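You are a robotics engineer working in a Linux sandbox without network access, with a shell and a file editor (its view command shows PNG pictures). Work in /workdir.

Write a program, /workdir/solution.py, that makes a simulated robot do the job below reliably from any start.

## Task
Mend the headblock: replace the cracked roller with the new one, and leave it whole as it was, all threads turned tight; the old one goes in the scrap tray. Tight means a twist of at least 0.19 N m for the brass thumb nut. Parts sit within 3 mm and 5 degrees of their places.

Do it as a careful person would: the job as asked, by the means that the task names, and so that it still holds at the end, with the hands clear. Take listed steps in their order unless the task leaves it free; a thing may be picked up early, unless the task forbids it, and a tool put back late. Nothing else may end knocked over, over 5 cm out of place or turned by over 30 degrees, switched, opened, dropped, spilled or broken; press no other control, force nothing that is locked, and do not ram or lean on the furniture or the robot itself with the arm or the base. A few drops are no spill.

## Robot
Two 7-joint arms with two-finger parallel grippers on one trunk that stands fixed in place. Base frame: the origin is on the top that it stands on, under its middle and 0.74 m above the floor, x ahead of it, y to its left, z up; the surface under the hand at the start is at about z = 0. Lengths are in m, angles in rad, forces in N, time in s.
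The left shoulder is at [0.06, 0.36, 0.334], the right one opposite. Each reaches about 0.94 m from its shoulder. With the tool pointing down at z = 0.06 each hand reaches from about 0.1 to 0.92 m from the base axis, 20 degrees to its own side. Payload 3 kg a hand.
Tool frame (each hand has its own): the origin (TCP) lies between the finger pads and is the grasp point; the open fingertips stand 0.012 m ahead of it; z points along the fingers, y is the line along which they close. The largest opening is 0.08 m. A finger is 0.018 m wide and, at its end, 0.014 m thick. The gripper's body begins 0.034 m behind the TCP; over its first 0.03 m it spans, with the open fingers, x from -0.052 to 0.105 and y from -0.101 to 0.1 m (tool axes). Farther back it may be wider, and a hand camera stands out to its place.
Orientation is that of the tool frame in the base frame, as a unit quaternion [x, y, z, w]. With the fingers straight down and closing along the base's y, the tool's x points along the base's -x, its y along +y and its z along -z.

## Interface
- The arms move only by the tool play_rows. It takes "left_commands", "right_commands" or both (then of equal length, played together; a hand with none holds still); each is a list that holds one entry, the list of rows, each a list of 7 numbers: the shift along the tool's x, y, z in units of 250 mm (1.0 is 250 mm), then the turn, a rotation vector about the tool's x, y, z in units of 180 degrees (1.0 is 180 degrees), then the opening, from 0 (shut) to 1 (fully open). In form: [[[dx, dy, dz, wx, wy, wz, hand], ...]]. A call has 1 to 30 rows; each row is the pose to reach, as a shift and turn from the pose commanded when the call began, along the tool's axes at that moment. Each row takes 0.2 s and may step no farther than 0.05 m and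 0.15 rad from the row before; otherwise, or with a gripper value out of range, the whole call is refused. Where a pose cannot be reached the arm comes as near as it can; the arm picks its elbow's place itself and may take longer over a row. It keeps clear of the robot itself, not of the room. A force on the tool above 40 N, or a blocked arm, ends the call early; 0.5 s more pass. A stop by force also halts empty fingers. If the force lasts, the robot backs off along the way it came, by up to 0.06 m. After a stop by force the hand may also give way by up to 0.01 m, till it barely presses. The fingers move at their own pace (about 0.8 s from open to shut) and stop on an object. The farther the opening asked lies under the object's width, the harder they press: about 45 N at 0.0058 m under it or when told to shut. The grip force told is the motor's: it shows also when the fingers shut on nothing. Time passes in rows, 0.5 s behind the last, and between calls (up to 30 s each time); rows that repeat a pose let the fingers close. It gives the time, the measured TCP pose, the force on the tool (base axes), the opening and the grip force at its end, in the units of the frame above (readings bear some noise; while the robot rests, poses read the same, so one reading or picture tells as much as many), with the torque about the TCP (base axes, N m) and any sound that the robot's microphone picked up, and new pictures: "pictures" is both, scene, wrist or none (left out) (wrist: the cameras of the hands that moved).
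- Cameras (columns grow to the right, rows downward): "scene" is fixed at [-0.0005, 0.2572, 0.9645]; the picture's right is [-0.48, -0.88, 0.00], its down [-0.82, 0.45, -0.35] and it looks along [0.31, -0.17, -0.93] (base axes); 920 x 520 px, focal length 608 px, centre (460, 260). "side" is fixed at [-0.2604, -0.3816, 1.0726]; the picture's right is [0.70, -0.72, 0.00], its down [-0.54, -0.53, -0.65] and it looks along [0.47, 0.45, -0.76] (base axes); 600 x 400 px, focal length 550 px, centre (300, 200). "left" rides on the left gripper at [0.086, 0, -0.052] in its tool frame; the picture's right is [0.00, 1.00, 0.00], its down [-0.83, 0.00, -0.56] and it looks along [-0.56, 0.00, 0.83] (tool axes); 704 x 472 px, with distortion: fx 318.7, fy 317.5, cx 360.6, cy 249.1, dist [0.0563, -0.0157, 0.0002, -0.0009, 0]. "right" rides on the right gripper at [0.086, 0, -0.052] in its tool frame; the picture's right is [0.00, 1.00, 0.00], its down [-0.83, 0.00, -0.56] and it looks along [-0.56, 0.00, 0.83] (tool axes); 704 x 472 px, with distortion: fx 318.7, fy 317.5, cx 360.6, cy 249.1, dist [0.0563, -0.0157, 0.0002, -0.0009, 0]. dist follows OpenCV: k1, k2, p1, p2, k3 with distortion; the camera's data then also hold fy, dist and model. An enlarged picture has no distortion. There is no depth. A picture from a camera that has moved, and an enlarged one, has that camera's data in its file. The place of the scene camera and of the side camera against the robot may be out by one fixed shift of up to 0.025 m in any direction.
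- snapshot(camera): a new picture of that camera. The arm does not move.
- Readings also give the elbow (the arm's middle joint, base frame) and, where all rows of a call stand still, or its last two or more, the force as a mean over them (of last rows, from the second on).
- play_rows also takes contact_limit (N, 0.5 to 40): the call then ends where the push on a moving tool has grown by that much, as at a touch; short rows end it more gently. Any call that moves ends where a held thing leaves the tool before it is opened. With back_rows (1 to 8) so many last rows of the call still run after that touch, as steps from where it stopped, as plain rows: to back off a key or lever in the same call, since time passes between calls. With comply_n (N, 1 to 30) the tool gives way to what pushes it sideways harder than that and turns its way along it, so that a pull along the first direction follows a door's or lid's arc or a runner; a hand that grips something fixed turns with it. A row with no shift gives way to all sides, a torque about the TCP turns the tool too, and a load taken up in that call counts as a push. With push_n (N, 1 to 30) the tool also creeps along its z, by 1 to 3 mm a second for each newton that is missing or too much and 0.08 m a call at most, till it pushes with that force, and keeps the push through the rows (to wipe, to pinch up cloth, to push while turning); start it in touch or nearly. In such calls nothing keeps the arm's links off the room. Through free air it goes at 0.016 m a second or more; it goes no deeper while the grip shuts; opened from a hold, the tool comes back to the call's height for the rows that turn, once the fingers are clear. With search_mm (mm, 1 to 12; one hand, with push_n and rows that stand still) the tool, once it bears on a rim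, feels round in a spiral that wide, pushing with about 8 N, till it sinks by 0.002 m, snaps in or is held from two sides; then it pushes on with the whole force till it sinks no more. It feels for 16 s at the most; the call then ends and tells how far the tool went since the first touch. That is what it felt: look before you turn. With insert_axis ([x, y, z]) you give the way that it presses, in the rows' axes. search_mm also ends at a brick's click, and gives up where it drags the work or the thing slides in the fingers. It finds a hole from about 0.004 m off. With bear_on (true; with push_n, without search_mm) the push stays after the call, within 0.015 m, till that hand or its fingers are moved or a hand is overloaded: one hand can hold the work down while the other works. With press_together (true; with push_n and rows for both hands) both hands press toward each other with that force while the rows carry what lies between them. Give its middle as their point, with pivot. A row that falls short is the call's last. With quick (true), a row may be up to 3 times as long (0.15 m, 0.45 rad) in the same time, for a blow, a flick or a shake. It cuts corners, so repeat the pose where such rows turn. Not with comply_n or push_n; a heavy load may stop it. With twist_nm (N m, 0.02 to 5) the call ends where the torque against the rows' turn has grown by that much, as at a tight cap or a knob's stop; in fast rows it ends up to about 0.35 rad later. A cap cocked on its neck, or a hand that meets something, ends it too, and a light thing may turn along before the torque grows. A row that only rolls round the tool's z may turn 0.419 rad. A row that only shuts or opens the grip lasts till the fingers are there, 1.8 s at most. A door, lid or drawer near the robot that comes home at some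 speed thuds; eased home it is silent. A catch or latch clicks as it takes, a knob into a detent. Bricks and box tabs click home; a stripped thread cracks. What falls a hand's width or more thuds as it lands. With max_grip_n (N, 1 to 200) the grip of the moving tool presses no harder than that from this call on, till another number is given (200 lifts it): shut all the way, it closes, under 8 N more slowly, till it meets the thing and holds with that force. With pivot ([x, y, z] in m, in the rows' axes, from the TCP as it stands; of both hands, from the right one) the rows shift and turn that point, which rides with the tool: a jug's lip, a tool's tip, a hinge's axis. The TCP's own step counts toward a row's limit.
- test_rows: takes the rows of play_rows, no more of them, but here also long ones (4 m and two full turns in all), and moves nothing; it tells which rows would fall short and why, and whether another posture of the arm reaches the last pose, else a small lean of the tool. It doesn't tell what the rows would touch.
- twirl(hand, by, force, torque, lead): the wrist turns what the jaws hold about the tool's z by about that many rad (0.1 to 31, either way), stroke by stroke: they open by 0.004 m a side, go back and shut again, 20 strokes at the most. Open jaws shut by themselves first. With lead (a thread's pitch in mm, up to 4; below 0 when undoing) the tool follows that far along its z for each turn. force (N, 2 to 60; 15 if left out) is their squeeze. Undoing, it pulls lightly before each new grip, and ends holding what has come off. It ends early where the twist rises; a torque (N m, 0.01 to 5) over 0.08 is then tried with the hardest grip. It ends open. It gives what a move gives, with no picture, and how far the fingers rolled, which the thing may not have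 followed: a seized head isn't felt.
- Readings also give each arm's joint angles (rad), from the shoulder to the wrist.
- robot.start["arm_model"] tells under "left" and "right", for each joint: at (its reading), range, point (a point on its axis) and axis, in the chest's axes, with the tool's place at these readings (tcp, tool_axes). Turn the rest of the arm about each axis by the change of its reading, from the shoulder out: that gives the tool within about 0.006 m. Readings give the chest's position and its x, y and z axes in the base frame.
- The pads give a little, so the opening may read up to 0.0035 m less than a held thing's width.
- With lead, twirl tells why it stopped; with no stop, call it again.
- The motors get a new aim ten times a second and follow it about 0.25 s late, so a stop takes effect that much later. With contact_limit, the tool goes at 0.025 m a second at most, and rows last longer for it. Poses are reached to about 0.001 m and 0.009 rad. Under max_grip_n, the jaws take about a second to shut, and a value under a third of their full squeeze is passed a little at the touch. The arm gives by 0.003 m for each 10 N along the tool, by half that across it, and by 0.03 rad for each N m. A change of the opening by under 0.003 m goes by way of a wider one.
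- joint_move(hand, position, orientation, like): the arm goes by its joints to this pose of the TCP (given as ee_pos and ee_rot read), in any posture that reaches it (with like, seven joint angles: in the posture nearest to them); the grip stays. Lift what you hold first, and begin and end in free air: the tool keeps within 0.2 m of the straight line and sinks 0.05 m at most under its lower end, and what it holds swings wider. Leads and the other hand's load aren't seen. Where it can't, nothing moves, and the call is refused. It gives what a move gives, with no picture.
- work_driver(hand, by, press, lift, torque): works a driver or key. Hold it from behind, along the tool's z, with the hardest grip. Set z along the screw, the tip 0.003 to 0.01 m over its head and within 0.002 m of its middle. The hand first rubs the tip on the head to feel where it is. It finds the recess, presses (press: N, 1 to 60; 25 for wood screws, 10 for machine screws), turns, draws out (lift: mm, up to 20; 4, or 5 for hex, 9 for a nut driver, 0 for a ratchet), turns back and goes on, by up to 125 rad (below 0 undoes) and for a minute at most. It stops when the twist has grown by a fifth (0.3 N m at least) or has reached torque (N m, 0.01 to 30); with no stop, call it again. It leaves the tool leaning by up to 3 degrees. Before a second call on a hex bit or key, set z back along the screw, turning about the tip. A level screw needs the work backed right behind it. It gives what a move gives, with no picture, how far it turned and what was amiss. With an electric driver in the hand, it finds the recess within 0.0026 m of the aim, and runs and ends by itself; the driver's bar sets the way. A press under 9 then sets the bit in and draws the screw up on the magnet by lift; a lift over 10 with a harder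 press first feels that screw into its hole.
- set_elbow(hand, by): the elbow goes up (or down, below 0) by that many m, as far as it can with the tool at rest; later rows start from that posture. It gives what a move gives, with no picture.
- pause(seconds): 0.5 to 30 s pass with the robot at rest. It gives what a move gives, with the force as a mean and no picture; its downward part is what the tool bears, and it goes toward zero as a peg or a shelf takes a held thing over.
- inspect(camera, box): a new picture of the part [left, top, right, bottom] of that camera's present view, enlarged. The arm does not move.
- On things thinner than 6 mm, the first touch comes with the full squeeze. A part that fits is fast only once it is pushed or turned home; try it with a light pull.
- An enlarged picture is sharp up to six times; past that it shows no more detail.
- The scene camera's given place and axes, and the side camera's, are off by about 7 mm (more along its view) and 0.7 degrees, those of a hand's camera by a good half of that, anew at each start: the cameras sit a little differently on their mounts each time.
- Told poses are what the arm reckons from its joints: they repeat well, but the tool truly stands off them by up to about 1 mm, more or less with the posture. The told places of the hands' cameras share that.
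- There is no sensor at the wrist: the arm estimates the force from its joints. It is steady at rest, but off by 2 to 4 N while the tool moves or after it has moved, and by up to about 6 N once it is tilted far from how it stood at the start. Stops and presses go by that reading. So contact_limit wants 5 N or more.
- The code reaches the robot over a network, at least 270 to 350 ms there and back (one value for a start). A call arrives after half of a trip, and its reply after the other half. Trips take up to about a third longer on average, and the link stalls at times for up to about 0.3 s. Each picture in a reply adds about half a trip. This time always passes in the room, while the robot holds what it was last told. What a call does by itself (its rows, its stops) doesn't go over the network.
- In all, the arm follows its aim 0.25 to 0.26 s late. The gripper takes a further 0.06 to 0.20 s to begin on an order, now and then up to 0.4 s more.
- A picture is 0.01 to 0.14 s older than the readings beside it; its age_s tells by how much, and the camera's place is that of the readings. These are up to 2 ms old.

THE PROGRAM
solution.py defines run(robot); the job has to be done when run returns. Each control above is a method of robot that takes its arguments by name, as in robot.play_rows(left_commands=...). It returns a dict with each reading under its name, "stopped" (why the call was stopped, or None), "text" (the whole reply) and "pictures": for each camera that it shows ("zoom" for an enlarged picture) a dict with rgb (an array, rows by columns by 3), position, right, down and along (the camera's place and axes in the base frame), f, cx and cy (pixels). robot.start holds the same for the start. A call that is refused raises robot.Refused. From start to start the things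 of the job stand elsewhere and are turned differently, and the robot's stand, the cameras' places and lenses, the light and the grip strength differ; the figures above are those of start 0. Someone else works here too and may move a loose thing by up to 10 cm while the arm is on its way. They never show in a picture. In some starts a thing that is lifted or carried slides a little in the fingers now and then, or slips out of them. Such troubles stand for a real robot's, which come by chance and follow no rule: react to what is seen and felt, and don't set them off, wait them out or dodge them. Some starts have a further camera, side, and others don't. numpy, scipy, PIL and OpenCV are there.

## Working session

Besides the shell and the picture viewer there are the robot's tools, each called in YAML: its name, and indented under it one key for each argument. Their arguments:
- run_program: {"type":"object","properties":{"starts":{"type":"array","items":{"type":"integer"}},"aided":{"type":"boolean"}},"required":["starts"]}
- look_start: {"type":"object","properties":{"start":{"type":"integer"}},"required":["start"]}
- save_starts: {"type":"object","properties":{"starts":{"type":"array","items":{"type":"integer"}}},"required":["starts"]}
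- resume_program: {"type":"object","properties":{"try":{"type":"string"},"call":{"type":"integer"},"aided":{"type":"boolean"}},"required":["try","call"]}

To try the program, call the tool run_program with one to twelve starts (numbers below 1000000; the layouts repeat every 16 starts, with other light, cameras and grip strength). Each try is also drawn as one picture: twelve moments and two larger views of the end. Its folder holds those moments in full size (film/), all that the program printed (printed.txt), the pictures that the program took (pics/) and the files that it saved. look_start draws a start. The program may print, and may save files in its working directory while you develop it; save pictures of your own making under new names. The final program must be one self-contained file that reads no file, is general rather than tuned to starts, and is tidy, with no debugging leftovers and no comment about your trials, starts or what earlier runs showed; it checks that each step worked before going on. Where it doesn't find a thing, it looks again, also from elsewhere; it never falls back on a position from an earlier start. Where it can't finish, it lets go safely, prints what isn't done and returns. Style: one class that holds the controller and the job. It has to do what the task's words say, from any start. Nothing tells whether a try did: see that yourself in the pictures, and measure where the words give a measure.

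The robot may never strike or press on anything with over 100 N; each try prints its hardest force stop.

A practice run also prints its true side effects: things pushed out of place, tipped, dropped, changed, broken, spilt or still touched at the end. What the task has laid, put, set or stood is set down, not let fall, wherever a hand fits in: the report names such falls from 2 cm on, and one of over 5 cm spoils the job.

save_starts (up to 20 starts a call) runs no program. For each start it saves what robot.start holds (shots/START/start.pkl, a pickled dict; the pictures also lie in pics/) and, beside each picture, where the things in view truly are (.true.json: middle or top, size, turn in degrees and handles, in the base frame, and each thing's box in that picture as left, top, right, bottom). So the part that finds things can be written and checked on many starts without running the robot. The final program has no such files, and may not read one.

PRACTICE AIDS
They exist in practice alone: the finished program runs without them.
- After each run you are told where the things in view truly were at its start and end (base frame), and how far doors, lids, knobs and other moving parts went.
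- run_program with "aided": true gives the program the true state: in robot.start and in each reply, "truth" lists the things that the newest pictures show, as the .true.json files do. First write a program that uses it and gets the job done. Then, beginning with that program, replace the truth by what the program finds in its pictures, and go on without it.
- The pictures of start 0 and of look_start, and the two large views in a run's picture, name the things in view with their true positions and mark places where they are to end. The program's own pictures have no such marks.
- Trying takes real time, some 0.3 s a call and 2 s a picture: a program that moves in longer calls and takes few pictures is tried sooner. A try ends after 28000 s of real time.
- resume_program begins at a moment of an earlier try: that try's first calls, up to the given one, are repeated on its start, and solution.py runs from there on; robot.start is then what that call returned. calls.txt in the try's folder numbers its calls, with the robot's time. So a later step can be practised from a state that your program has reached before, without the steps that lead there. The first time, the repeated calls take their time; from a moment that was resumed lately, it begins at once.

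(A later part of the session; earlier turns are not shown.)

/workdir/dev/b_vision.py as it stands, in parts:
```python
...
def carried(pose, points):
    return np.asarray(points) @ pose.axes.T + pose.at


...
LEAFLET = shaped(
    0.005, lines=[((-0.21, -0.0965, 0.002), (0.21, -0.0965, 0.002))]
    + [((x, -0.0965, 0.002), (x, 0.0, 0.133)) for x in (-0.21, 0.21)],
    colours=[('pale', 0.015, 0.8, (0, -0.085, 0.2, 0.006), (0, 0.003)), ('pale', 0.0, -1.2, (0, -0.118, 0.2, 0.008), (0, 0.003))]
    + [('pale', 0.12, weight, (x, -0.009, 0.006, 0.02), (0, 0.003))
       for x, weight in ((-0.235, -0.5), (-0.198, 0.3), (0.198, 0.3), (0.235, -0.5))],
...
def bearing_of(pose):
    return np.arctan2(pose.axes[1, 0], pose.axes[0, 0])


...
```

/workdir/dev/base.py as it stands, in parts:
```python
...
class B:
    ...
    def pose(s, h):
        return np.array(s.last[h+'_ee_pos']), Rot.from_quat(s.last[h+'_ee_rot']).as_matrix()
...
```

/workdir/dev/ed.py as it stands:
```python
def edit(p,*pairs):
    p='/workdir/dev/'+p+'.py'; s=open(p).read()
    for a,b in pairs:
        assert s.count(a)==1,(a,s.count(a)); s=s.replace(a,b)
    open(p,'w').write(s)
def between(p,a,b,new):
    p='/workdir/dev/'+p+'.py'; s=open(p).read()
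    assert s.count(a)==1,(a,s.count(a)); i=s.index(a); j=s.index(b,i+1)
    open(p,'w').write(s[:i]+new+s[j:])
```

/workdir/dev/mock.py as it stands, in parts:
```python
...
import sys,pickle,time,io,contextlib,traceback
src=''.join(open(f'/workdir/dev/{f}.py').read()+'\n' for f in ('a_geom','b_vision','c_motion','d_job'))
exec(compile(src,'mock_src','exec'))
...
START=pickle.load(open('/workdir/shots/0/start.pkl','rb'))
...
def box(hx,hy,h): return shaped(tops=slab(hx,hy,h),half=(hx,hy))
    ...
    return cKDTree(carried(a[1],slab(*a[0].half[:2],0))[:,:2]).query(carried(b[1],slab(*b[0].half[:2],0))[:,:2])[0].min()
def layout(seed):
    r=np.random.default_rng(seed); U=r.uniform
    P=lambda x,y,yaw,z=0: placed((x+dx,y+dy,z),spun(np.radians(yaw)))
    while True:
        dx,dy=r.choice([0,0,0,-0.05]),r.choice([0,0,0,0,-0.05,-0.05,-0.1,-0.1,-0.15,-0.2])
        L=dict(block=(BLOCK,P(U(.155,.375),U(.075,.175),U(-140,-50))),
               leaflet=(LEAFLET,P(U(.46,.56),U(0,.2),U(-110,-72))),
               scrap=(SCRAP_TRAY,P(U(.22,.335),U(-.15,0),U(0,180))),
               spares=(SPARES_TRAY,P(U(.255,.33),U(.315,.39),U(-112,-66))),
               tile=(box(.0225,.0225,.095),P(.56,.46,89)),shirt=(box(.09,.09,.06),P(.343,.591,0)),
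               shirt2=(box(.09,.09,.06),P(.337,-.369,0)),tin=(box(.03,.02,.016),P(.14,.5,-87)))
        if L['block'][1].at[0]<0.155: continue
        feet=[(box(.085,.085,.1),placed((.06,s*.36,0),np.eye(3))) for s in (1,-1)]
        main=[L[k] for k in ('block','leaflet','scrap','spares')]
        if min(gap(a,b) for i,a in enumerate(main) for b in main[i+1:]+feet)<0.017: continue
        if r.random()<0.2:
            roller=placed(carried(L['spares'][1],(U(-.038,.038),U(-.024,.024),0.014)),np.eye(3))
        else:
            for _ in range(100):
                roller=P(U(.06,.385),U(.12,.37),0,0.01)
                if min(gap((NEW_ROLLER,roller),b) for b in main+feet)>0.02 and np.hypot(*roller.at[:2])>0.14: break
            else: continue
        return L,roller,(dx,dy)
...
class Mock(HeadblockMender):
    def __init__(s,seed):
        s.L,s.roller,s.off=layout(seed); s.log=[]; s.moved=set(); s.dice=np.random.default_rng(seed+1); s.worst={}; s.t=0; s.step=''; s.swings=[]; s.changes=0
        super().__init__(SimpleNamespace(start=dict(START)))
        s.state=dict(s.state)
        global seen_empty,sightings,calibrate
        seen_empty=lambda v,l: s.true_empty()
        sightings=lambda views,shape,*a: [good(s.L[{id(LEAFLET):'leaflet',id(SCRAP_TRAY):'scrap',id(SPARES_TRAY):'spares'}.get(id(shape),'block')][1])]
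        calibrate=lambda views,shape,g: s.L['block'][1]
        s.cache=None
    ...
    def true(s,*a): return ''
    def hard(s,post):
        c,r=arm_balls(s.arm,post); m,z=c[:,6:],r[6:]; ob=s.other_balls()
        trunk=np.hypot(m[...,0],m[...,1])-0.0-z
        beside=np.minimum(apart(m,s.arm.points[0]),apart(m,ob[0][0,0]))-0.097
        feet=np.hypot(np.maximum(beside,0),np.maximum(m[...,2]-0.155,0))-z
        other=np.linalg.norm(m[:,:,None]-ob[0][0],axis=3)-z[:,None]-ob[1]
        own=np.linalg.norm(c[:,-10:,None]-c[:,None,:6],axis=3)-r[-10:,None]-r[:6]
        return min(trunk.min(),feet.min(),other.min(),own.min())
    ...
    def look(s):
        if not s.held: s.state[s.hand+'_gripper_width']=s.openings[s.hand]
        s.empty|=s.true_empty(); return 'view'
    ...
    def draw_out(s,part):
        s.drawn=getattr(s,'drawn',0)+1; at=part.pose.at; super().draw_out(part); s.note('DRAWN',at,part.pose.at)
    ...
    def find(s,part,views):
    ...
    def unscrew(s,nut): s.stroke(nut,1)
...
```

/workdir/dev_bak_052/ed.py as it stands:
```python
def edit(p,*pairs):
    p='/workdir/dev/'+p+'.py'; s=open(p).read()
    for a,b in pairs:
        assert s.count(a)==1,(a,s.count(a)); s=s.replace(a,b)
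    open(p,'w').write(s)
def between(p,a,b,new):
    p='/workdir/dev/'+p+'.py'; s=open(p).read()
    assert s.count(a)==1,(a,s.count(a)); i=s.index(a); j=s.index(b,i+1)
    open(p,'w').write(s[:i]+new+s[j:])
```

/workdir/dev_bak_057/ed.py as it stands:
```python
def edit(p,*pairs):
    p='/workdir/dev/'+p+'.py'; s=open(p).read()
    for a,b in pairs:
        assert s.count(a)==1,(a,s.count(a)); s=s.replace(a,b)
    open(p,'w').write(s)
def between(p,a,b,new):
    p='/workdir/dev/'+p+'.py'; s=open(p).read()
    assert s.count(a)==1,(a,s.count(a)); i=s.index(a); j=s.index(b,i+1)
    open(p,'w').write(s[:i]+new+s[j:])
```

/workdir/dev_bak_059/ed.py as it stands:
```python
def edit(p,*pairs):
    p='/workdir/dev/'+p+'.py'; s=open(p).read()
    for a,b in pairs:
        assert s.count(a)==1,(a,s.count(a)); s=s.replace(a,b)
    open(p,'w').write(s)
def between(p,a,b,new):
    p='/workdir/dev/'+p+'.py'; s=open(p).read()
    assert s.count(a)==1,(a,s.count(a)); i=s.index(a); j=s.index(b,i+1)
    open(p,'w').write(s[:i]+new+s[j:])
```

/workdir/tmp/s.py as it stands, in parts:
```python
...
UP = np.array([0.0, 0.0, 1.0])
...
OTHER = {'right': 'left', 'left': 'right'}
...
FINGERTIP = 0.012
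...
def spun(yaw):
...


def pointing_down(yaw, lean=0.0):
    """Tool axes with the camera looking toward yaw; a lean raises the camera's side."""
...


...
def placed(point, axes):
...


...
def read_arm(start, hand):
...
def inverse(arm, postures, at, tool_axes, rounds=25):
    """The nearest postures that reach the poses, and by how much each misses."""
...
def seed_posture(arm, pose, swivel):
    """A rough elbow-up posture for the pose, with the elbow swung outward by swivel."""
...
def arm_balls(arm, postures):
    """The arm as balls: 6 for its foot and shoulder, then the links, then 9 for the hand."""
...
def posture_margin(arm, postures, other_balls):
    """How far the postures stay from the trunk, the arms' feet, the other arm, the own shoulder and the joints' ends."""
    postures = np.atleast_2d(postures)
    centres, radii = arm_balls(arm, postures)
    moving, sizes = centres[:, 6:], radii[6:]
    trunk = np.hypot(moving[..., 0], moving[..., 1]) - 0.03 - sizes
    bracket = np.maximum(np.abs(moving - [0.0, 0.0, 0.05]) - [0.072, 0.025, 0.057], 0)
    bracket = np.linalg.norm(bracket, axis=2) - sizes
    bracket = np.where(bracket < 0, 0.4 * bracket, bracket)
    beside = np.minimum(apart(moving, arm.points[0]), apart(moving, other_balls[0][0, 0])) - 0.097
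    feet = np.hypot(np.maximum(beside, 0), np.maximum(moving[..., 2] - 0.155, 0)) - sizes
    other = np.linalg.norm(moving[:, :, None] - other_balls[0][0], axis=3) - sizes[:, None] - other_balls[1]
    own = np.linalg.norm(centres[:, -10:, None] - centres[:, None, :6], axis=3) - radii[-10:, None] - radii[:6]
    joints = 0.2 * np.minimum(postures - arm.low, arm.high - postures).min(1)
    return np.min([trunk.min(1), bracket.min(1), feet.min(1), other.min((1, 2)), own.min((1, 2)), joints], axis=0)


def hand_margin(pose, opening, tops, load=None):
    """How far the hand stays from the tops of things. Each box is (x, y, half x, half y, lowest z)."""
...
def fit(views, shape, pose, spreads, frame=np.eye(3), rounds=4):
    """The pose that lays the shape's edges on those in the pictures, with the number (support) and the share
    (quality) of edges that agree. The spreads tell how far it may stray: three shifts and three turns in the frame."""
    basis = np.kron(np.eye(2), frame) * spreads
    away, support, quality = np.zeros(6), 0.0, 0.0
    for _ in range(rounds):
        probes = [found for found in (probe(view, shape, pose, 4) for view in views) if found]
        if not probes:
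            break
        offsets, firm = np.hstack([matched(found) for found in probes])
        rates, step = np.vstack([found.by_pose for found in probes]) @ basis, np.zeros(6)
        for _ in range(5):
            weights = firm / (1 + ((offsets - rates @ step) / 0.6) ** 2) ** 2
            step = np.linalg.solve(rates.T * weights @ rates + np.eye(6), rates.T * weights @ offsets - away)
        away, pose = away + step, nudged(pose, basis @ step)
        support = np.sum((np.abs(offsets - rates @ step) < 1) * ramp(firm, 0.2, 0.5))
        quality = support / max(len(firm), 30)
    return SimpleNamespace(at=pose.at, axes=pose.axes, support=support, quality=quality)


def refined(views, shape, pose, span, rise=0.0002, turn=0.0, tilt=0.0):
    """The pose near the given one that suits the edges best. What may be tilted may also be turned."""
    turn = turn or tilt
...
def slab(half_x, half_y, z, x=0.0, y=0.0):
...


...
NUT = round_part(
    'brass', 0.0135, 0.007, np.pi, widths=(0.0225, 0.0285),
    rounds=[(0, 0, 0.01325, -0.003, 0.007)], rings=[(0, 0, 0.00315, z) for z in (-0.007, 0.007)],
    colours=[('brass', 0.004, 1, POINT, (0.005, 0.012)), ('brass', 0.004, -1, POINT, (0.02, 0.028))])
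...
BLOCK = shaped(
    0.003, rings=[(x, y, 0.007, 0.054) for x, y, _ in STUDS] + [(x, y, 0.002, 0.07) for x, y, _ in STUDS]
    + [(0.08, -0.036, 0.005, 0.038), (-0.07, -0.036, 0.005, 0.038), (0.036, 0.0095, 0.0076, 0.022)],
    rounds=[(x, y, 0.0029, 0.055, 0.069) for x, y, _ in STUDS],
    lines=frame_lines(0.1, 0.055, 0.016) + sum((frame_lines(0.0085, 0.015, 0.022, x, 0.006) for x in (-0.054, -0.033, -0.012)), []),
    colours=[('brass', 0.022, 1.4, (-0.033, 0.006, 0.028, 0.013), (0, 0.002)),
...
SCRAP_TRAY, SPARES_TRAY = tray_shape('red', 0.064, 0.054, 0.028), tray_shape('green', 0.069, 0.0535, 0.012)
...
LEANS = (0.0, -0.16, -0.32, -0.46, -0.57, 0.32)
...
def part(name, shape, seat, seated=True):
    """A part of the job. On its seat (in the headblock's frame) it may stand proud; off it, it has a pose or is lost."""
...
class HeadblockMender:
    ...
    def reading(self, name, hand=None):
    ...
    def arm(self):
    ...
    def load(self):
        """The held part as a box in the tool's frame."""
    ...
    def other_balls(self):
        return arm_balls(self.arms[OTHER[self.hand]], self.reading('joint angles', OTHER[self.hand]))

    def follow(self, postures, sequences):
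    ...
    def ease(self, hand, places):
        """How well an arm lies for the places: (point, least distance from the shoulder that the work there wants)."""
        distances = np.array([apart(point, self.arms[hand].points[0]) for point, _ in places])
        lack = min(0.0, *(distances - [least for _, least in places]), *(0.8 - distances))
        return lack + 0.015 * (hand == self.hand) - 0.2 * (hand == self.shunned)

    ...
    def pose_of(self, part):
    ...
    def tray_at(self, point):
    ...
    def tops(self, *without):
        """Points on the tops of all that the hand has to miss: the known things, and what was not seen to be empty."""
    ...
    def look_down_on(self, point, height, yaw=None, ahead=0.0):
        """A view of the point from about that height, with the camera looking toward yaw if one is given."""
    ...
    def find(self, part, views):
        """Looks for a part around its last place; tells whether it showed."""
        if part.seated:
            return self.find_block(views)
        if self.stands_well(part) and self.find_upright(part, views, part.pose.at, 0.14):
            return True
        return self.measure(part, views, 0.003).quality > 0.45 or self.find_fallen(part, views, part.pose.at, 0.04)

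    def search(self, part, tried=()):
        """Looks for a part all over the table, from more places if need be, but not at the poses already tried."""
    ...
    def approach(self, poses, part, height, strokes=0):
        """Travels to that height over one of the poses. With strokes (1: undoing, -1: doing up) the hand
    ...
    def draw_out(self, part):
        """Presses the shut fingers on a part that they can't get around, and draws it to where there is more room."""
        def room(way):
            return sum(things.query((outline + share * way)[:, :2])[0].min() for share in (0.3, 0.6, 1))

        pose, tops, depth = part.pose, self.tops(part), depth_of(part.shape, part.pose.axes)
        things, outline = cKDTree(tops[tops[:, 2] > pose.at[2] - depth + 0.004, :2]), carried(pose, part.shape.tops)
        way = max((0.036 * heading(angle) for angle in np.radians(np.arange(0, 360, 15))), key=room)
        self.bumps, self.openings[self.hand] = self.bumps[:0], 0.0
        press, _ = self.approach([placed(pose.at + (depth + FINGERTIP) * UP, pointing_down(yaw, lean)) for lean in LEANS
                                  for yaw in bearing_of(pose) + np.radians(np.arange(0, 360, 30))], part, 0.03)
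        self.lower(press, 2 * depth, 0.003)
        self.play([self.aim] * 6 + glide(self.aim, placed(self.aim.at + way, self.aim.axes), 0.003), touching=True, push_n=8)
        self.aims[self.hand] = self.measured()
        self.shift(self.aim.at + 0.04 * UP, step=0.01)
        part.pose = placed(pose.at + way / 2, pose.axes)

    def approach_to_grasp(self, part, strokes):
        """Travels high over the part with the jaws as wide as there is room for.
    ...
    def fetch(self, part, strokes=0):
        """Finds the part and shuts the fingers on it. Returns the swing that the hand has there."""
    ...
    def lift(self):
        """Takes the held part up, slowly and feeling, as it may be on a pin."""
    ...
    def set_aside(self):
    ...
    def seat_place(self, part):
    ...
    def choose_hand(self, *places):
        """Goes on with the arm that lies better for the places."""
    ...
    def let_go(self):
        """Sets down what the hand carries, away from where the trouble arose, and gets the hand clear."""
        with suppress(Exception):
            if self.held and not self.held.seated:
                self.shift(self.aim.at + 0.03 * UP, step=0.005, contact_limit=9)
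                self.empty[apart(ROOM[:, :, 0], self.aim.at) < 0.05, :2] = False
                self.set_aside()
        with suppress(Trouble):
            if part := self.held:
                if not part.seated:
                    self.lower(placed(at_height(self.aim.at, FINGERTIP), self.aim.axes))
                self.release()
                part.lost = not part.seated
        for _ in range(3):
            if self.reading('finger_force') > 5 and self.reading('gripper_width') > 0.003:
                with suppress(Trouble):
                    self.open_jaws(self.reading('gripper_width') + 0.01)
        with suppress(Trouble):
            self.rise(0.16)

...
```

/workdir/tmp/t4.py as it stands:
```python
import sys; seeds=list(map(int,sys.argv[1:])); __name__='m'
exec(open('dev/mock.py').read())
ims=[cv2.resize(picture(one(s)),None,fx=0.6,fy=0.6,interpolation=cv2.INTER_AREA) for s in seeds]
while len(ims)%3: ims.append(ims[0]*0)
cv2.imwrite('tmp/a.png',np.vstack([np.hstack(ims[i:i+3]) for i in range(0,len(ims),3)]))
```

```bash
cd /workdir; cat > tmp/p2.py <<'EOF'
import sys; sys.path.insert(0,'dev')
from ed import *
edit('a_geom',
("""    joints = 0.2 * np.minimum(postures - arm.low, arm.high - postures).min(1)
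    return np.min([trunk.min(1), bracket.min(1), feet.min(1), other.min((1, 2)), own.min((1, 2)), joints], axis=0)
""","""    joints = 0.2 * np.minimum(postures - arm.low, arm.high - postures).min(1)
    bend = 0.2 * (postures[:, 3] - 0.4)
    return np.min([trunk.min(1), bracket.min(1), feet.min(1), other.min((1, 2)), own.min((1, 2)), joints, bend], axis=0)
"""),
("""    \"\"\"How far the postures stay from the trunk, the arms' feet, the other arm, the own shoulder and the joints' ends.\"\"\"
""","""    \"\"\"How far the postures stay from the trunk, the arms' feet, the other arm, the own shoulder,
    the joints' ends and a stretched elbow.\"\"\"
"""))
edit('d_job',
("""        for _ in range(5):
            planned = self.pose_of(part)
            grasp, swing, roomy = self.approach_to_grasp(part, strokes)
            views = [self.look()]
""","""        for _ in range(5):
            planned = self.pose_of(part)
            try:
                grasp, swing, roomy = self.approach_to_grasp(part, strokes)
            except NoWay:
                if not self.shunned or part.seated or self.tray_at(planned.at):
                    raise
                self.draw_out(part) if self.find(part, [self.look_down_on(planned.at, 0.16)]) else self.search(part)
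                continue
            views = [self.look()]
"""))
EOF
python3 tmp/p2.py; grep -n "range" shots/0/pics/*.json 2>/dev/null | head -2; python3 - <<'EOF'
import pickle
s=pickle.load(open('/workdir/shots/0/start.pkl','rb'))
print(s['arm_model']['right']['range'])
EOF
(MOVE=1 python3 dev/mock.py 203 204; MOVE=1 python3 dev/mock.py 232 233) & MOVE=1 python3 dev/mock.py 229 230; wait; grep -A14 "MOVED cover" tmp/mock/203.txt | cut -c1-140;  grep -A44 "MOVED cover" tmp/mock/229.txt | grep -v sight | cut -c1-140
```

```text
[[-2.86234, 2.86234], [-1.72788, 1.72788], [-2.86234, 2.86234], [0.10472, 3.03687], [-2.86234, 2.86234], [-0.57596, 3.12414], [-3.64774, 2.07694]]
229 OK  block 0.266 0.159 -79 roller [0.071 0.169 0.01 ] swings [6, 6, 6, 5] hands 2 short 0 nosw 4 drawn 2 elb 0 {} ['put the cover on: the arm finds no way to the cover.'] 1 17s
203 OK  block 0.228 0.079 -101 roller [0.35  0.122 0.01 ] swings [6, 6, 6, 6] hands 2 short 0 nosw 0 drawn 2 elb 0 {'leaflet': (0.0, 'do up the second nut')} ['put the cover on: the arm finds no way to the cover.'] 1 19s
232 FAIL block 0.302 0.080 -116 roller [0.203 0.186 0.01 ] swings [6, 6] hands 0 short 100 nosw 0 drawn 0 elb 49 {} ['do up the first nut: the arm finds no way there.', 'do up the first nut: the camera gets no view of the table.'] 8 19s
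411 MOVED cover [ 0.501 -0.289  0.005]
411 TROUBLE the arm finds no way to the cover
412 STEP put the cover on
435 HAND right
439 plan 9 margin 0.092 room 0.087 [ 0.501 -0.289  0.16 ] yaw 30 lean 0.00
442 plan 9 margin 0.099 room 0.015 [ 0.501 -0.289  0.023] yaw -167 lean 0.00
452 lower gap 0.0 off [0. 0.] [0. 0. 0.]
459 DRAWN [ 0.501 -0.289  0.005] [ 0.519 -0.289  0.005]
459 plan 1 margin 0.115 room 0.001 [ 0.537 -0.289  0.014] yaw 103 lean 0.00
464 fetch cover q 1.00 [ 0.537 -0.289  0.005] [0. 0. 0.] 
468 lower gap 0.0 off [0. 0.] [0. 0. 0.]
470 shut 38 0.0495 0.1 [0. 0. 0.]
472 plan 0 margin 0.126 room 0.042 [0.326 0.059 0.12 ] yaw 79 lean 0.00
478 plan 0 margin 0.080 room 0.009 [0.228 0.079 0.061] yaw 79 lean 0.00
485 lower gap 0.0 off [0. 0.] [0. 0. 0.]
350 MOVED cover [0.121 0.035 0.005]
350 TROUBLE the arm finds no way to the cover
351 STEP put the cover on
369 HAND left
373 plan 6 margin 0.034 room 0.219 [0.266 0.159 0.3  ] yaw 11 lean 0.00
375 plan 33 margin 0.022 room 0.133 [0.289 0.151 0.215] yaw -19 lean 0.00
377 plan 6 margin 0.016 room 0.168 [0.266 0.159 0.24 ] yaw -49 lean 0.00
379 plan 6 margin 0.016 room 0.155 [0.262 0.149 0.23 ] yaw -109 lean 0.00
382 plan 29 margin 0.027 room 0.045 [0.317 0.141 0.125] yaw 161 lean 0.00
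386 plan 10 margin 0.024 room 0.108 [0.305 0.156 0.2  ] yaw 176 lean 0.00
387 MOUNT [0. 0. 0.] [0. 0. 0.] [1 1 1 1 1 1] [1 1 1 1 1 1] [0.266 0.159 0.   ]
387 plan 54 margin 0.022 room 0.068 [0.121 0.035 0.16 ] yaw 180 lean 0.00
391 plan 22 margin 0.008 room 0.014 [0.121 0.035 0.023] yaw -138 lean -0.16
398 NOSWING [ 1.834 -0.778 -0.325  2.439 -0.227  1.456 -1.517] [-1.185  0.9    2.682  2.497 -0.249  1.376 -0.729]
398 plan 9 margin 0.000 room 0.019 [0.121 0.035 0.023] yaw -168 lean 0.00
407 lower gap 0.0 off [0. 0.] [0. 0. 0.]
414 DRAWN [0.121 0.035 0.005] [0.117 0.017 0.005]
414 plan 54 margin 0.029 room 0.060 [ 0.112 -0.     0.16 ] yaw 180 lean 0.00
419 plan 32 margin 0.006 room 0.017 [ 0.112 -0.     0.023] yaw 162 lean -0.32
426 NOSWING [ 1.905 -0.674 -0.38   2.444 -0.24   1.343 -1.485] [-0.971  0.708  2.442  2.36  -0.124  1.449 -1.807]
426 plan 44 margin 0.013 room 0.023 [ 0.112 -0.     0.023] yaw 162 lean -0.46
435 lower gap 0.0 off [0. 0.] [0. 0. 0.]
442 DRAWN [ 0.112 -0.     0.005] [ 0.121 -0.016  0.005]
442 plan 7 margin 0.013 room -0.009 [ 0.13  -0.031  0.016] yaw 102 lean -0.46
449 fetch cover q 1.00 [ 0.13  -0.031  0.005] [0. 0. 0.] 
453 lower gap 0.0 off [0. 0.] [0. 0. 0.]
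454 shut 38 0.0495 0.1 [0. 0. 0.]
456 plan 32 margin 0.037 room 0.024 [ 0.159 -0.069  0.035] yaw 120 lean -0.30
463 lower gap 0.0 off [0. 0.] [0. 0. 0.]
466 plan 1 margin 0.043 room 0.030 [ 0.16  -0.07   0.029] yaw 120 lean 0.00
471 fetch cover q 1.00 [ 0.16 -0.07  0.02] [0. 0. 0.] 
475 lower gap 0.0 off [0. 0.] [0. 0. 0.]
477 shut 38 0.0495 0.1 [0. 0. 0.]
479 plan 0 margin 0.046 room 0.020 [0.364 0.177 0.12 ] yaw 101 lean 0.00
483 plan 0 margin 0.009 room 0.009 [0.266 0.159 0.061] yaw 101 lean 0.00
490 lower gap 0.0 off [0. 0.] [0. 0. 0.]
494 seated cover q 1.00 [0. 0. 0.] tilt 0.0 
494 STEP do up the first nut
500 NOSWING [-1.653  0.944  2.313  2.95  -0.743  1.08  -3.197] [ 0.291 -0.19   0.634  2.146  0.391  1.391  0.786]
```

```bash
cd /workdir; grep -B12 -A8 -m1 SHORT tmp/mock/232.txt | cut -c1-170
```

```text
375 plan 0 margin 0.098 room 0.076 [0.212 0.124 0.12 ] yaw -116 lean 0.00
377 plan 0 margin 0.126 room 0.009 [0.302 0.08  0.061] yaw -116 lean 0.00
384 lower gap 0.0 off [0. 0.] [0. 0. 0.]
388 seated cover q 1.00 [0. 0. 0.] tilt 0.0 
388 STEP do up the first nut
404 plan 2 margin 0.031 room 0.015 [0.42  0.31  0.015] yaw -48 lean 0.00
408 MOVED nut [0.503 0.356 0.007]
408 plan 35 margin 0.013 room 0.002 [0.503 0.356 0.016] yaw 19 lean -0.32
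413 fetch nut q 1.00 [0.503 0.356 0.007] [0. 0. 0.] 
417 lower gap 0.0 off [0. 0.] [0. 0. 0.]
419 shut 38 0.025500000000000002 0.1 [0. 0. 0.]
421 plan 0 margin 0.080 room 0.022 [0.38 0.31 0.02] yaw 0 lean -0.30
423 SHORT [0.503 0.356 0.152]
423 ELBOW [ 1.116  1.668 -2.214  0.112  2.01   1.297  0.722] [0.503 0.356 0.116]
425 SHORT [0.503 0.356 0.152]
425 plan 24 margin 0.105 room 0.009 [0.4  0.37 0.02] yaw 90 lean -0.30
427 SHORT [0.503 0.356 0.154]
427 ELBOW [ 1.081  1.689 -2.862  0.111  2.651  1.32   0.743] [0.503 0.356 0.116]
430 SHORT [0.503 0.356 0.154]
430 plan 88 margin 0.038 room 0.006 [0.4  0.31 0.02] yaw -30 lean -0.30
432 SHORT [0.503 0.356 0.154]
```

```bash
cd /workdir; cat > tmp/t6.py <<'EOF'
import sys,os; __name__='m'
exec(open('dev/mock.py').read())
arm=read_arm(START,'right')
for d in (0.7,0.74,0.76,0.78,0.8,0.82,0.84):
    out=[]
    for z in (0.015,0.135,0.2,0.3,0.4):
        p=placed((0.06+d*0.45,-0.36+d*0.893,z),pointing_down(1.0))
        q,miss=inverse(arm,seed_posture(arm,p,0.3),p.at,p.axes,60)
        out.append('%.2f'%q[0,3] if miss[0]<0.002 else ' -- ')
    print(d,*out)
EOF
python3 tmp/t6.py
```

```text
0.7 1.52 1.57 1.55 1.44 1.21
0.74 1.27 1.34 1.31 1.18 0.84
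0.76 1.12 1.20 1.17 1.00  -- 
0.78 0.92 1.02 0.98 0.73  -- 
0.8 0.47 0.75 0.67  --   -- 
0.82  --   --   --   --   -- 
0.84  --   --   --   --   -- 
```

```bash
cd /workdir; cat > tmp/p3.py <<'EOF'
import sys; sys.path.insert(0,'dev')
from ed import *
edit('a_geom',("bend = 0.2 * (postures[:, 3] - 0.4)","bend = 0.2 * (postures[:, 3] - 0.85)"))
edit('c_motion',("*(0.8 - distances))","*(0.78 - distances))"))
edit('d_job',
("""                self.draw_out(part) if self.find(part, [self.look_down_on(planned.at, 0.16)]) else self.search(part)
                continue
""","""                if self.find(part, [self.look_down_on(planned.at, 0.16)]):
                    self.draw_out(part)
                else:
                    self.search(part)
                continue
"""),
("""        if part.seated:
            self.choose_hand(self.seat_place(part))
            self.unscrew(part) if part.shape is NUT else self.fetch(part)
            self.lift()
            self.set_aside()
""","""        if not part.seated:
            return
        self.choose_hand(self.seat_place(part))
        if part.shape is NUT:
            self.unscrew(part)
        else:
            self.fetch(part)
        self.lift()
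        self.set_aside()
"""))
EOF
python3 tmp/p3.py; (MOVE=1 python3 dev/mock.py 232 233;  MOVE=1 python3 dev/mock.py 300 330 2) > tmp/mockA.txt 2>&1 &  MOVE=1 python3 dev/mock.py 301 331 2 > tmp/mockB.txt 2>&1; wait; sort -n tmp/mockA.txt tmp/mockB.txt | sed -E 's/roller \[[^]]*\]//' | cut -c1-260
```

```text
232 OK  block 0.302 0.080 -116  swings [6, 6, 6, 6] hands 0 short 0 nosw 0 drawn 1 elb 0 {'leaflet': (-0.024, 'do up the first nut'), 'tile': (-0.008, 'do up the first nut')} [] 0 15s
300 OK  block 0.175 0.113 -107  swings [1, 2, 1, 3] hands 0 short 0 nosw 0 drawn 0 elb 0 {'leaflet': (0.0, 'take off the cover')} [] 0 15s
301 OK  block 0.199 0.060 -57  swings [6, 6, 6, 6] hands 2 short 0 nosw 0 drawn 0 elb 0 {} [] 0 13s
302 OK  block 0.236 0.057 -104  swings [6, 6, 6, 6] hands 6 short 2 nosw 4 drawn 1 elb 1 {} [] 0 18s
303 OK  block 0.227 0.047 -134  swings [2, 6, 2, 6] hands 4 short 0 nosw 0 drawn 0 elb 0 {} [] 0 14s
304 OK  block 0.258 0.114 -120  swings [6, 6, 6, 6] hands 0 short 0 nosw 0 drawn 0 elb 0 {'leaflet': (-0.0, 'do up the second nut')} [] 0 13s
305 FAIL block 0.184 0.090 -104  swings [1, 6] hands 0 short 0 nosw 0 drawn 4 elb 0 {'leaflet': (-0.012, 'take off the cover'), 'shirt2': (-0.003, 'take off the cover')} ['  File "mock_src", line 1190, in find_fallen', '  File "mock_src", line 1545, in recover
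306 OK  block 0.171 0.090 -63  swings [6, 1, 6, 1] hands 2 short 0 nosw 0 drawn 0 elb 0 {'scrap': (-0.002, 'put the cover on')} [] 0 14s
307 OK  block 0.312 0.045 -100  swings [6, 6, 2, 3] hands 2 short 0 nosw 19 drawn 1 elb 0 {} [] 0 18s
308 OK  block 0.265 0.107 -128  swings [6, 6, 6, 6] hands 2 short 0 nosw 0 drawn 1 elb 0 {'shirt2': (-0.012, 'put the cover on')} ['put the cover on: the arm finds no way to the cover.'] 1 14s
309 FAIL block 0.177 0.027 -89  swings [4, 6] hands 3 short 0 nosw 5 drawn 5 elb 0 {'tile': (-0.02, 'put the cover on'), 'shirt': (-0.003, 'put the cover on')} ['  File "mock_src", line 1190, in find_fallen', '  File "mock_src", line 1545, in recover', '  File
310 OK  block 0.214 0.072 -80  swings [6, 6, 6, 6] hands 0 short 4 nosw 1 drawn 0 elb 2 {'leaflet': (-0.0, 'do up the second nut'), 'shirt2': (-0.009, 'put the cover on')} [] 0 14s
311 OK  block 0.224 0.143 -135  swings [5, 6, 6, 6] hands 0 short 0 nosw 0 drawn 0 elb 0 {'leaflet': (-0.002, 'do up the first nut'), 'scrap': (-0.001, 'put the cover on')} [] 0 14s
312 OK  block 0.183 0.150 -134  swings [1, 6, 1, 6] hands 0 short 0 nosw 0 drawn 0 elb 0 {} [] 0 13s
313 OK  block 0.165 0.065 -114  swings [1, 6, 1, 6] hands 0 short 0 nosw 0 drawn 0 elb 0 {} [] 0 12s
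314 OK  block 0.225 0.087 -112  swings [6, 6, 5, 6] hands 2 short 3 nosw 5 drawn 0 elb 1 {'shirt2': (-0.002, 'do up the first nut')} [] 0 17s
315 OK  block 0.208 0.164 -71  swings [6, 1, 6, 1] hands 0 short 0 nosw 2 drawn 0 elb 0 {} [] 0 17s
316 OK  block 0.167 -0.029 -93  swings [4, 2, 5, 2] hands 8 short 1 nosw 18 drawn 0 elb 1 {} ['take off the first nut: the arm finds no way to the nut.'] 2 22s
317 OK  block 0.227 0.020 -91  swings [5, 6, 6, 6] hands 6 short 0 nosw 1 drawn 1 elb 0 {'arm': (-0.03, 'put the cover on'), 'leaflet': (-0.006, 'put the cover on'), 'tile': (-0.005, 'put the cover on')} ['put the cover on: the arm finds no way to the cover.']
318 OK  block 0.220 0.141 -121  swings [5, 6, 6, 6] hands 0 short 3 nosw 0 drawn 0 elb 1 {} [] 0 13s
319 OK  block 0.289 0.028 -82  swings [6, 6, 6, 6] hands 4 short 0 nosw 0 drawn 0 elb 0 {} [] 0 15s
320 OK  block 0.187 0.091 -84  swings [6, 6, 5, 6] hands 0 short 2 nosw 0 drawn 0 elb 1 {} [] 0 12s
321 OK  block 0.297 0.082 -71  swings [6, 6, 6, 6] hands 2 short 2 nosw 16 drawn 0 elb 1 {'shirt2': (-0.002, 'do up the second nut')} ['do up the second nut: the arm finds no way to the nut.'] 2 25s
322 OK  block 0.257 0.079 -66  swings [6, 6, 6, 6] hands 2 short 3 nosw 1 drawn 0 elb 1 {'shirt2': (-0.007, 'put the cover on')} ['put the cover on: the arm finds no way to the cover.'] 1 21s
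323 OK  block 0.202 0.037 -111  swings [2, 6, 2, 6] hands 6 short 0 nosw 9 drawn 0 elb 0 {} [] 0 18s
324 OK  block 0.170 0.054 -119  swings [1, 6, 6, 6] hands 6 short 8 nosw 2 drawn 0 elb 4 {'arm': (-0.037, 'put the cover on'), 'leaflet': (-0.018, 'put the cover on'), 'tile': (-0.01, 'put the cover on')} [] 0 20s
325 OK  block 0.224 0.083 -113  swings [6, 6, 5, 6] hands 0 short 0 nosw 0 drawn 0 elb 0 {'leaflet': (0.0, 'do up the first nut')} [] 0 14s
326 OK  block 0.233 0.114 -131  swings [6, 6, 6, 6] hands 0 short 4 nosw 1 drawn 0 elb 2 {} [] 0 14s
327 OK  block 0.204 0.033 -127  swings [1, 6, 1, 6] hands 4 short 3 nosw 2 drawn 0 elb 1 {'arm': (-0.03, 'put the cover on')} [] 0 15s
328 OK  block 0.236 -0.013 -91  swings [6, 6, 6, 6] hands 6 short 1 nosw 4 drawn 0 elb 0 {'shirt2': (-0.002, 'do up the second nut')} [] 0 16s
329 OK  block 0.262 -0.015 -70  swings [6, 6, 6, 6] hands 6 short 0 nosw 3 drawn 0 elb 0 {'shirt': (-0.002, 'put the new roller on')} [] 0 15s
```

```bash
cd /workdir; for s in 305 309; do grep -E "MOVED|DRAWN|TROUBLE|HAND|plan" tmp/mock/$s.txt | grep -A22 "MOVED cover" | cut -c1-120; echo; done; MOVE=1 python3 tmp/t4.py 305 309 324 | cut -c1-60; grep -n "LEAFLET" dev/b_vision.py | head -5
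```

```text
314 MOVED cover [ 0.372 -0.109  0.005]
314 plan 1 margin 0.062 room -0.007 [ 0.372 -0.109  0.014] yaw 94 lean 0.00
315 plan 3 margin 0.070 room 0.027 [ 0.372 -0.109  0.023] yaw 4 lean 0.00
330 DRAWN [ 0.372 -0.109  0.005] [ 0.376 -0.126  0.005]
330 plan 1 margin 0.054 room -0.012 [ 0.381 -0.144  0.014] yaw 94 lean 0.00
333 plan 3 margin 0.062 room 0.027 [ 0.381 -0.144  0.023] yaw 4 lean 0.00
348 DRAWN [ 0.381 -0.144  0.005] [ 0.381 -0.126  0.005]
348 plan 1 margin 0.067 room -0.012 [ 0.381 -0.108  0.014] yaw 94 lean 0.00
351 plan 3 margin 0.075 room 0.024 [ 0.381 -0.108  0.023] yaw 4 lean 0.00
366 DRAWN [ 0.381 -0.108  0.005] [ 0.381 -0.126  0.005]
366 plan 1 margin 0.054 room -0.012 [ 0.381 -0.144  0.014] yaw 94 lean 0.00
369 plan 3 margin 0.062 room 0.027 [ 0.381 -0.144  0.023] yaw 4 lean 0.00
384 DRAWN [ 0.381 -0.144  0.005] [ 0.381 -0.126  0.005]
384 TROUBLE the cover does not lie as it seemed to
397 plan 0 margin 0.068 room 0.063 [ 0.381 -0.108  0.16 ] yaw 90 lean 0.00
400 plan 0 margin 0.068 room 0.054 [ 0.381 -0.108  0.16 ] yaw 170 lean 0.00
403 plan 0 margin 0.068 room 0.101 [ 0.381 -0.108  0.16 ] yaw 10 lean 0.00
409 TROUBLE 'str' object has no attribute 'told'
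420 plan 0 margin 0.068 room 0.063 [ 0.381 -0.108  0.16 ] yaw 90 lean 0.00
423 plan 0 margin 0.068 room 0.054 [ 0.381 -0.108  0.16 ] yaw 170 lean 0.00
426 plan 0 margin 0.068 room 0.101 [ 0.381 -0.108  0.16 ] yaw 10 lean 0.00
432 TROUBLE 'str' object has no attribute 'told'
443 plan 0 margin 0.068 room 0.063 [ 0.381 -0.108  0.16 ] yaw 90 lean 0.00

430 MOVED cover [0.485 0.311 0.005]
430 TROUBLE the arm finds no way to the cover
447 HAND left
451 plan 90 margin 0.081 room 0.043 [0.485 0.311 0.16 ] yaw -60 lean 0.00
454 plan 9 margin 0.088 room -0.006 [0.485 0.311 0.023] yaw 6 lean 0.00
470 DRAWN [0.485 0.311 0.005] [0.485 0.329 0.005]
470 plan 0 margin 0.079 room 0.047 [0.485 0.347 0.16 ] yaw -0 lean 0.00
472 plan 9 margin 0.086 room -0.006 [0.485 0.347 0.023] yaw 6 lean 0.00
485 DRAWN [0.485 0.347 0.005] [0.481 0.329 0.005]
485 plan 0 margin 0.075 room 0.014 [0.476 0.312 0.16 ] yaw -0 lean 0.00
488 plan 10 margin 0.082 room -0.003 [0.476 0.312 0.023] yaw 36 lean 0.00
503 DRAWN [0.476 0.312 0.005] [0.485 0.328 0.005]
503 plan 9 margin 0.085 room 0.036 [0.494 0.343 0.16 ] yaw 30 lean 0.00
505 plan 9 margin 0.092 room -0.007 [0.494 0.343 0.023] yaw 6 lean 0.00
518 DRAWN [0.494 0.343 0.005] [0.494 0.361 0.005]
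518 plan 0 margin 0.085 room 0.057 [0.494 0.379 0.16 ] yaw -0 lean 0.00
520 plan 9 margin 0.092 room -0.006 [0.494 0.379 0.023] yaw 6 lean 0.00
533 DRAWN [0.494 0.379 0.005] [0.494 0.361 0.005]
533 TROUBLE the cover does not lie as it seemed to
546 plan 0 margin 0.085 room 0.043 [0.494 0.343 0.16 ] yaw -90 lean 0.00
551 plan 0 margin 0.085 room 0.038 [0.494 0.343 0.16 ] yaw -10 lean 0.00
554 plan 0 margin 0.085 room 0.046 [0.494 0.343 0.16 ] yaw -170 lean 0.00
560 TROUBLE 'str' object has no attribute 'told'

305 FAIL block 0.184 0.090 -104 roller [0.363 0.139 0.01 ] s
309 FAIL block 0.177 0.027 -89 roller [0.09  0.172 0.01 ] sw
324 OK  block 0.170 0.054 -119 roller [0.125 0.182 0.01 ] sw
437:LEAFLET = shaped(
491:    view = without(view, [carried(leaflet, LEAFLET.tops)] if leaflet else [])
```

View /workdir/tmp/a.png

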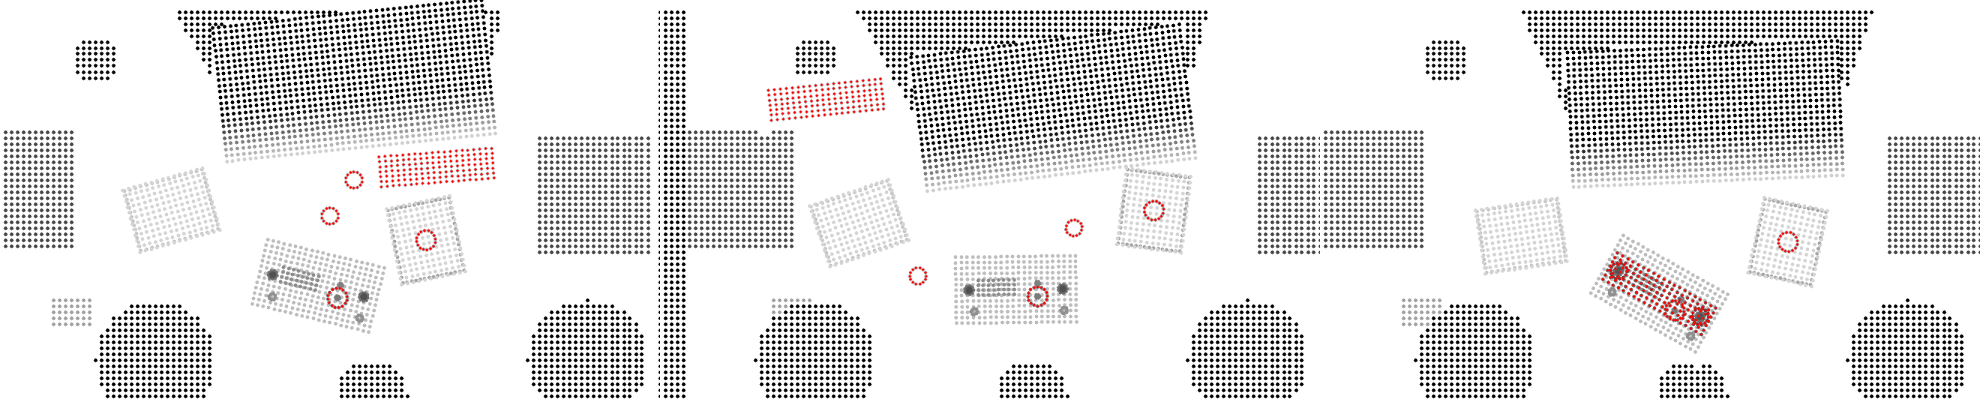

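```bash
cd /workdir; sed -n 435,448p dev/b_vision.py; cat > tmp/p4.py <<'EOF'
import sys; sys.path.insert(0,'dev')
from ed import *
edit('c_motion',
("""        return arm_balls(self.arms[OTHER[self.hand]], self.reading('joint angles', OTHER[self.hand]))
""","""        \"\"\"The balls that the working arm's links have to miss: the other arm, then the upper part of the leaflet.\"\"\"
        centres, radii = arm_balls(self.arms[OTHER[self.hand]], self.reading('joint angles', OTHER[self.hand]))
        board = carried(self.leaflet, LEAFLET.tops[LEAFLET.tops[:, 2] > 0.14][::13]) - 0.03 * UP if self.leaflet else centres[0, :0]
        return np.hstack([centres, board[None]]), np.append(radii, [0.0] * len(board))
"""))
edit('d_job',
("""        press, _ = self.approach([placed(pose.at + (depth + FINGERTIP) * UP, pointing_down(yaw, lean)) for lean in LEANS
                                  for yaw in bearing_of(pose) + np.radians(np.arange(0, 360, 30))], part, 0.03)
""","""        presses = [placed(pose.at + (depth + FINGERTIP) * UP, pointing_down(yaw, lean)) for lean in LEANS
                   for yaw in bearing_of(pose) + np.radians(np.arange(0, 360, 30))]
        roomy = [press for press in presses if hand_margin(placed(press.at + way, press.axes), 0, tops) > 0]
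        press, _ = self.approach(roomy or presses, part, 0.03)
"""))
EOF
python3 tmp/p4.py; python3 - <<'EOF'
__name__='m'
exec(open('/workdir/dev/mock.py').read())
b=LEAFLET.tops[LEAFLET.tops[:,2]>0.14][::13]
print(len(LEAFLET.tops),len(b),LEAFLET.tops.min(0),LEAFLET.tops.max(0))
t=LEAFLET.tops[LEAFLET.tops[:,2]>0.14]
print(cKDTree(b).query(t)[0].max())
EOF
```

```text
    half=(0.1, 0.055))
SCRAP_TRAY, SPARES_TRAY = tray_shape('red', 0.064, 0.054, 0.028), tray_shape('green', 0.069, 0.0535, 0.012)
LEAFLET = shaped(
    0.005, lines=[((-0.21, -0.0965, 0.002), (0.21, -0.0965, 0.002))]
    + [((x, -0.0965, 0.002), (x, 0.0, 0.133)) for x in (-0.21, 0.21)],
    colours=[('pale', 0.015, 0.8, (0, -0.085, 0.2, 0.006), (0, 0.003)), ('pale', 0.0, -1.2, (0, -0.118, 0.2, 0.008), (0, 0.003))]
    + [('pale', 0.12, weight, (x, -0.009, 0.006, 0.02), (0, 0.003))
       for x, weight in ((-0.235, -0.5), (-0.198, 0.3), (0.198, 0.3), (0.235, -0.5))],
    tops=np.array([(x, y, min(0.16 + 1.373 * y, 0.28)) for x, y, _ in slab(0.225, 0.112, 0)]), half=(0.21, 0.0965))


def finger_corners(opening, side):
    """A finger's corners in the tool's frame."""
    return np.array([(x, side * (opening / 2 + y), z) for x in (-0.011, 0.011)
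1128 47 [-0.225 -0.112  0.006] [0.225 0.112 0.28 ]
0.1723595539497646
```

```bash
cd /workdir; cat > tmp/p5.py <<'EOF'
import sys; sys.path.insert(0,'dev')
from ed import *
edit('c_motion',
("""        board = carried(self.leaflet, LEAFLET.tops[LEAFLET.tops[:, 2] > 0.14][::13]) - 0.03 * UP if self.leaflet else centres[0, :0]
        return np.hstack([centres, board[None]]), np.append(radii, [0.0] * len(board))
""","""        board = carried(self.leaflet, UPPER_LEAFLET) if self.leaflet else np.zeros((0, 3))
        return np.hstack([centres, board[None]]), np.append(radii, [0.005] * len(board))
"""))
edit('b_vision',
("""for x, y, _ in slab(0.225, 0.112, 0)]), half=(0.21, 0.0965))
""","""for x, y, _ in slab(0.225, 0.112, 0)]), half=(0.21, 0.0965))
UPPER_LEAFLET = np.array([(x, y, 0.133 + 1.373 * y) for x in np.linspace(-0.21, 0.21, 11) for y in np.linspace(0, 0.0965, 4)])
"""))
EOF
python3 tmp/p5.py; sed -i 's/ob=s.other_balls()/ob=arm_balls(s.arms[OTHER[s.hand]],s.reading("joint angles",OTHER[s.hand]))/' dev/mock.py
cat >> dev/mock.py <<'EOF'
EOF
python3 - <<'EOF'
s=open('/workdir/dev/mock.py').read()
s=s.replace("""def layout(seed):
    r=np.random""","""def real_layout(seed):
    import json,glob
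    T={}
    for f in glob.glob(f'/workdir/shots/{seed%16}/*.true.json')+glob.glob(f'/workdir/pics/*{seed%16:d}_*.true.json')[:0]:
        d=json.load(open(f)); d=d['things'] if isinstance(d,dict) and 'things' in d else d
        for t in d:
            if 'centre' in t: T[t['name']]=t
    return T
def layout(seed):
    r=np.random""")
open('/workdir/dev/mock.py','w').write(s)
EOF
ls shots/3 shots/3/* | head -20; cat dev/truth.py
```

```text
shots/3/start.pkl

shots/3:
pics
start.pkl

shots/3/pics:
000_left.json
000_left.png
000_left.true.json
000_right.json
000_right.png
000_right.true.json
000_scene.json
000_scene.png
000_scene.true.json
000_side.json
000_side.png
000_side.true.json
import glob,json,numpy as np
def layout(s):
    T={}
    for f in glob.glob(f'/workdir/shots/{s%16}/pics/*.true.json'):
        for t in json.load(open(f))['things']:
            t.setdefault('centre',t.get('top')); T[(t['name'],tuple(t['centre']))]=t
    return list(T.values())
def named(T,name): return [t for t in T if t['name']==name]
```

```bash
cd /workdir; python3 - <<'EOF'
import re
s=open('/workdir/dev/mock.py').read()
a=s.index('def real_layout'); b=s.index('def layout(seed)')
s=s[:a]+'''def real_layout(seed):
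    import json,glob
    T={}
    for f in glob.glob(f'/workdir/shots/{seed%16}/pics/*.true.json'):
        for t in json.load(open(f))['things']:
            t.setdefault('centre',t.get('top')); T[t['name']]=t
    G=lambda n,z=0: placed((*T[n]['centre'][:2],z),spun(np.radians(T[n]['yaw'])))
    dx,dy=np.round(np.array(T['green tile block']['centre'][:2])-(.56,.46),2)
    P=lambda x,y,yaw: placed((x+dx,y+dy,0),spun(np.radians(yaw)))
    L=dict(block=(BLOCK,G('headblock')),leaflet=(LEAFLET,G('headblock leaflet')),scrap=(SCRAP_TRAY,G('scrap tray')),
           spares=(SPARES_TRAY,G('green spares tray') if 'green spares tray' in T else P(.3,.38,-90)),
           tile=(box(.0225,.0225,.095),P(.56,.46,89)),shirt=(box(.09,.09,.06),P(.343,.591,0)),
           shirt2=(box(.09,.09,.06),P(.337,-.369,0)),tin=(box(.03,.02,.016),P(.14,.5,-87)))
    return L,G('new roller',T['new roller']['centre'][2]),(dx,dy)
'''+s[b:]
s=s.replace("s.L,s.roller,s.off=layout(seed)","s.L,s.roller,s.off=(real_layout if os.environ.get('REAL') else layout)(seed)")
open('/workdir/dev/mock.py','w').write(s)
EOF
REAL=1 python3 dev/mock.py 0 16 2 > tmp/mockA.txt 2>&1 &  REAL=1 python3 dev/mock.py 1 16 2 > tmp/mockB.txt 2>&1; wait; sort -n tmp/mockA.txt tmp/mockB.txt | sed -E 's/roller \[[^]]*\]//' | cut -c1-260
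```

```text
0 OK  block 0.311 0.155 -96  swings [6, 6, 6, 6] hands 0 short 0 nosw 0 drawn 0 elb 0 {} [] 0 13s
1 OK  block 0.308 0.093 -122  swings [6, 6, 6, 6] hands 0 short 3 nosw 1 drawn 0 elb 1 {} [] 0 12s
2 OK  block 0.366 0.168 -88  swings [6, 6, 4, 6] hands 0 short 0 nosw 1 drawn 0 elb 0 {} [] 0 13s
3 FAIL block 0.236 0.025 -87  swings [6, 6, 6, 6] hands 6 short 0 nosw 17 drawn 0 elb 0 {} ['see that the cracked roller is still in the tray: the camera gets no view of the table.'] 8 15s
4 OK  block 0.337 -0.009 -89  swings [6, 6, 6, 6] hands 4 short 3 nosw 3 drawn 0 elb 1 {} [] 0 13s
5 OK  block 0.216 0.125 -92  swings [6, 6, 6, 6] hands 0 short 0 nosw 1 drawn 0 elb 0 {} [] 0 15s
6 OK  block 0.165 0.107 -70  swings [6, 1, 5, 1] hands 0 short 6 nosw 0 drawn 0 elb 3 {} [] 0 13s
7 OK  block 0.165 0.152 -85  swings [6, 1, 5, 1] hands 0 short 0 nosw 0 drawn 0 elb 0 {} [] 0 12s
8 OK  block 0.211 0.114 -103  swings [6, 6, 5, 6] hands 0 short 0 nosw 0 drawn 0 elb 0 {} [] 0 12s
9 OK  block 0.164 0.010 -73  swings [3, 5, 1, 6, 1] hands 4 short 2 nosw 7 drawn 0 elb 0 {} ['take off the first nut: the nut sticks.'] 1 16s
10 OK  block 0.215 0.032 -118  swings [2, 6, 6, 6] hands 6 short 5 nosw 1 drawn 0 elb 2 {} [] 0 15s
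11 OK  block 0.258 0.101 -130  swings [6, 6, 6, 5] hands 0 short 0 nosw 4 drawn 0 elb 0 {} [] 0 13s
12 OK  block 0.250 0.123 -80  swings [6, 6, 6, 6] hands 0 short 0 nosw 0 drawn 0 elb 0 {} [] 0 12s
13 OK  block 0.303 -0.039 -137  swings [6, 6, 6, 6] hands 3 short 0 nosw 0 drawn 0 elb 0 {} [] 0 12s
14 OK  block 0.267 0.136 -106  swings [6, 6, 6, 6] hands 0 short 0 nosw 1 drawn 0 elb 0 {} [] 0 12s
15 OK  block 0.213 0.116 -76  swings [6, 2, 6, 2] hands 0 short 3 nosw 0 drawn 0 elb 1 {} [] 0 13s
```

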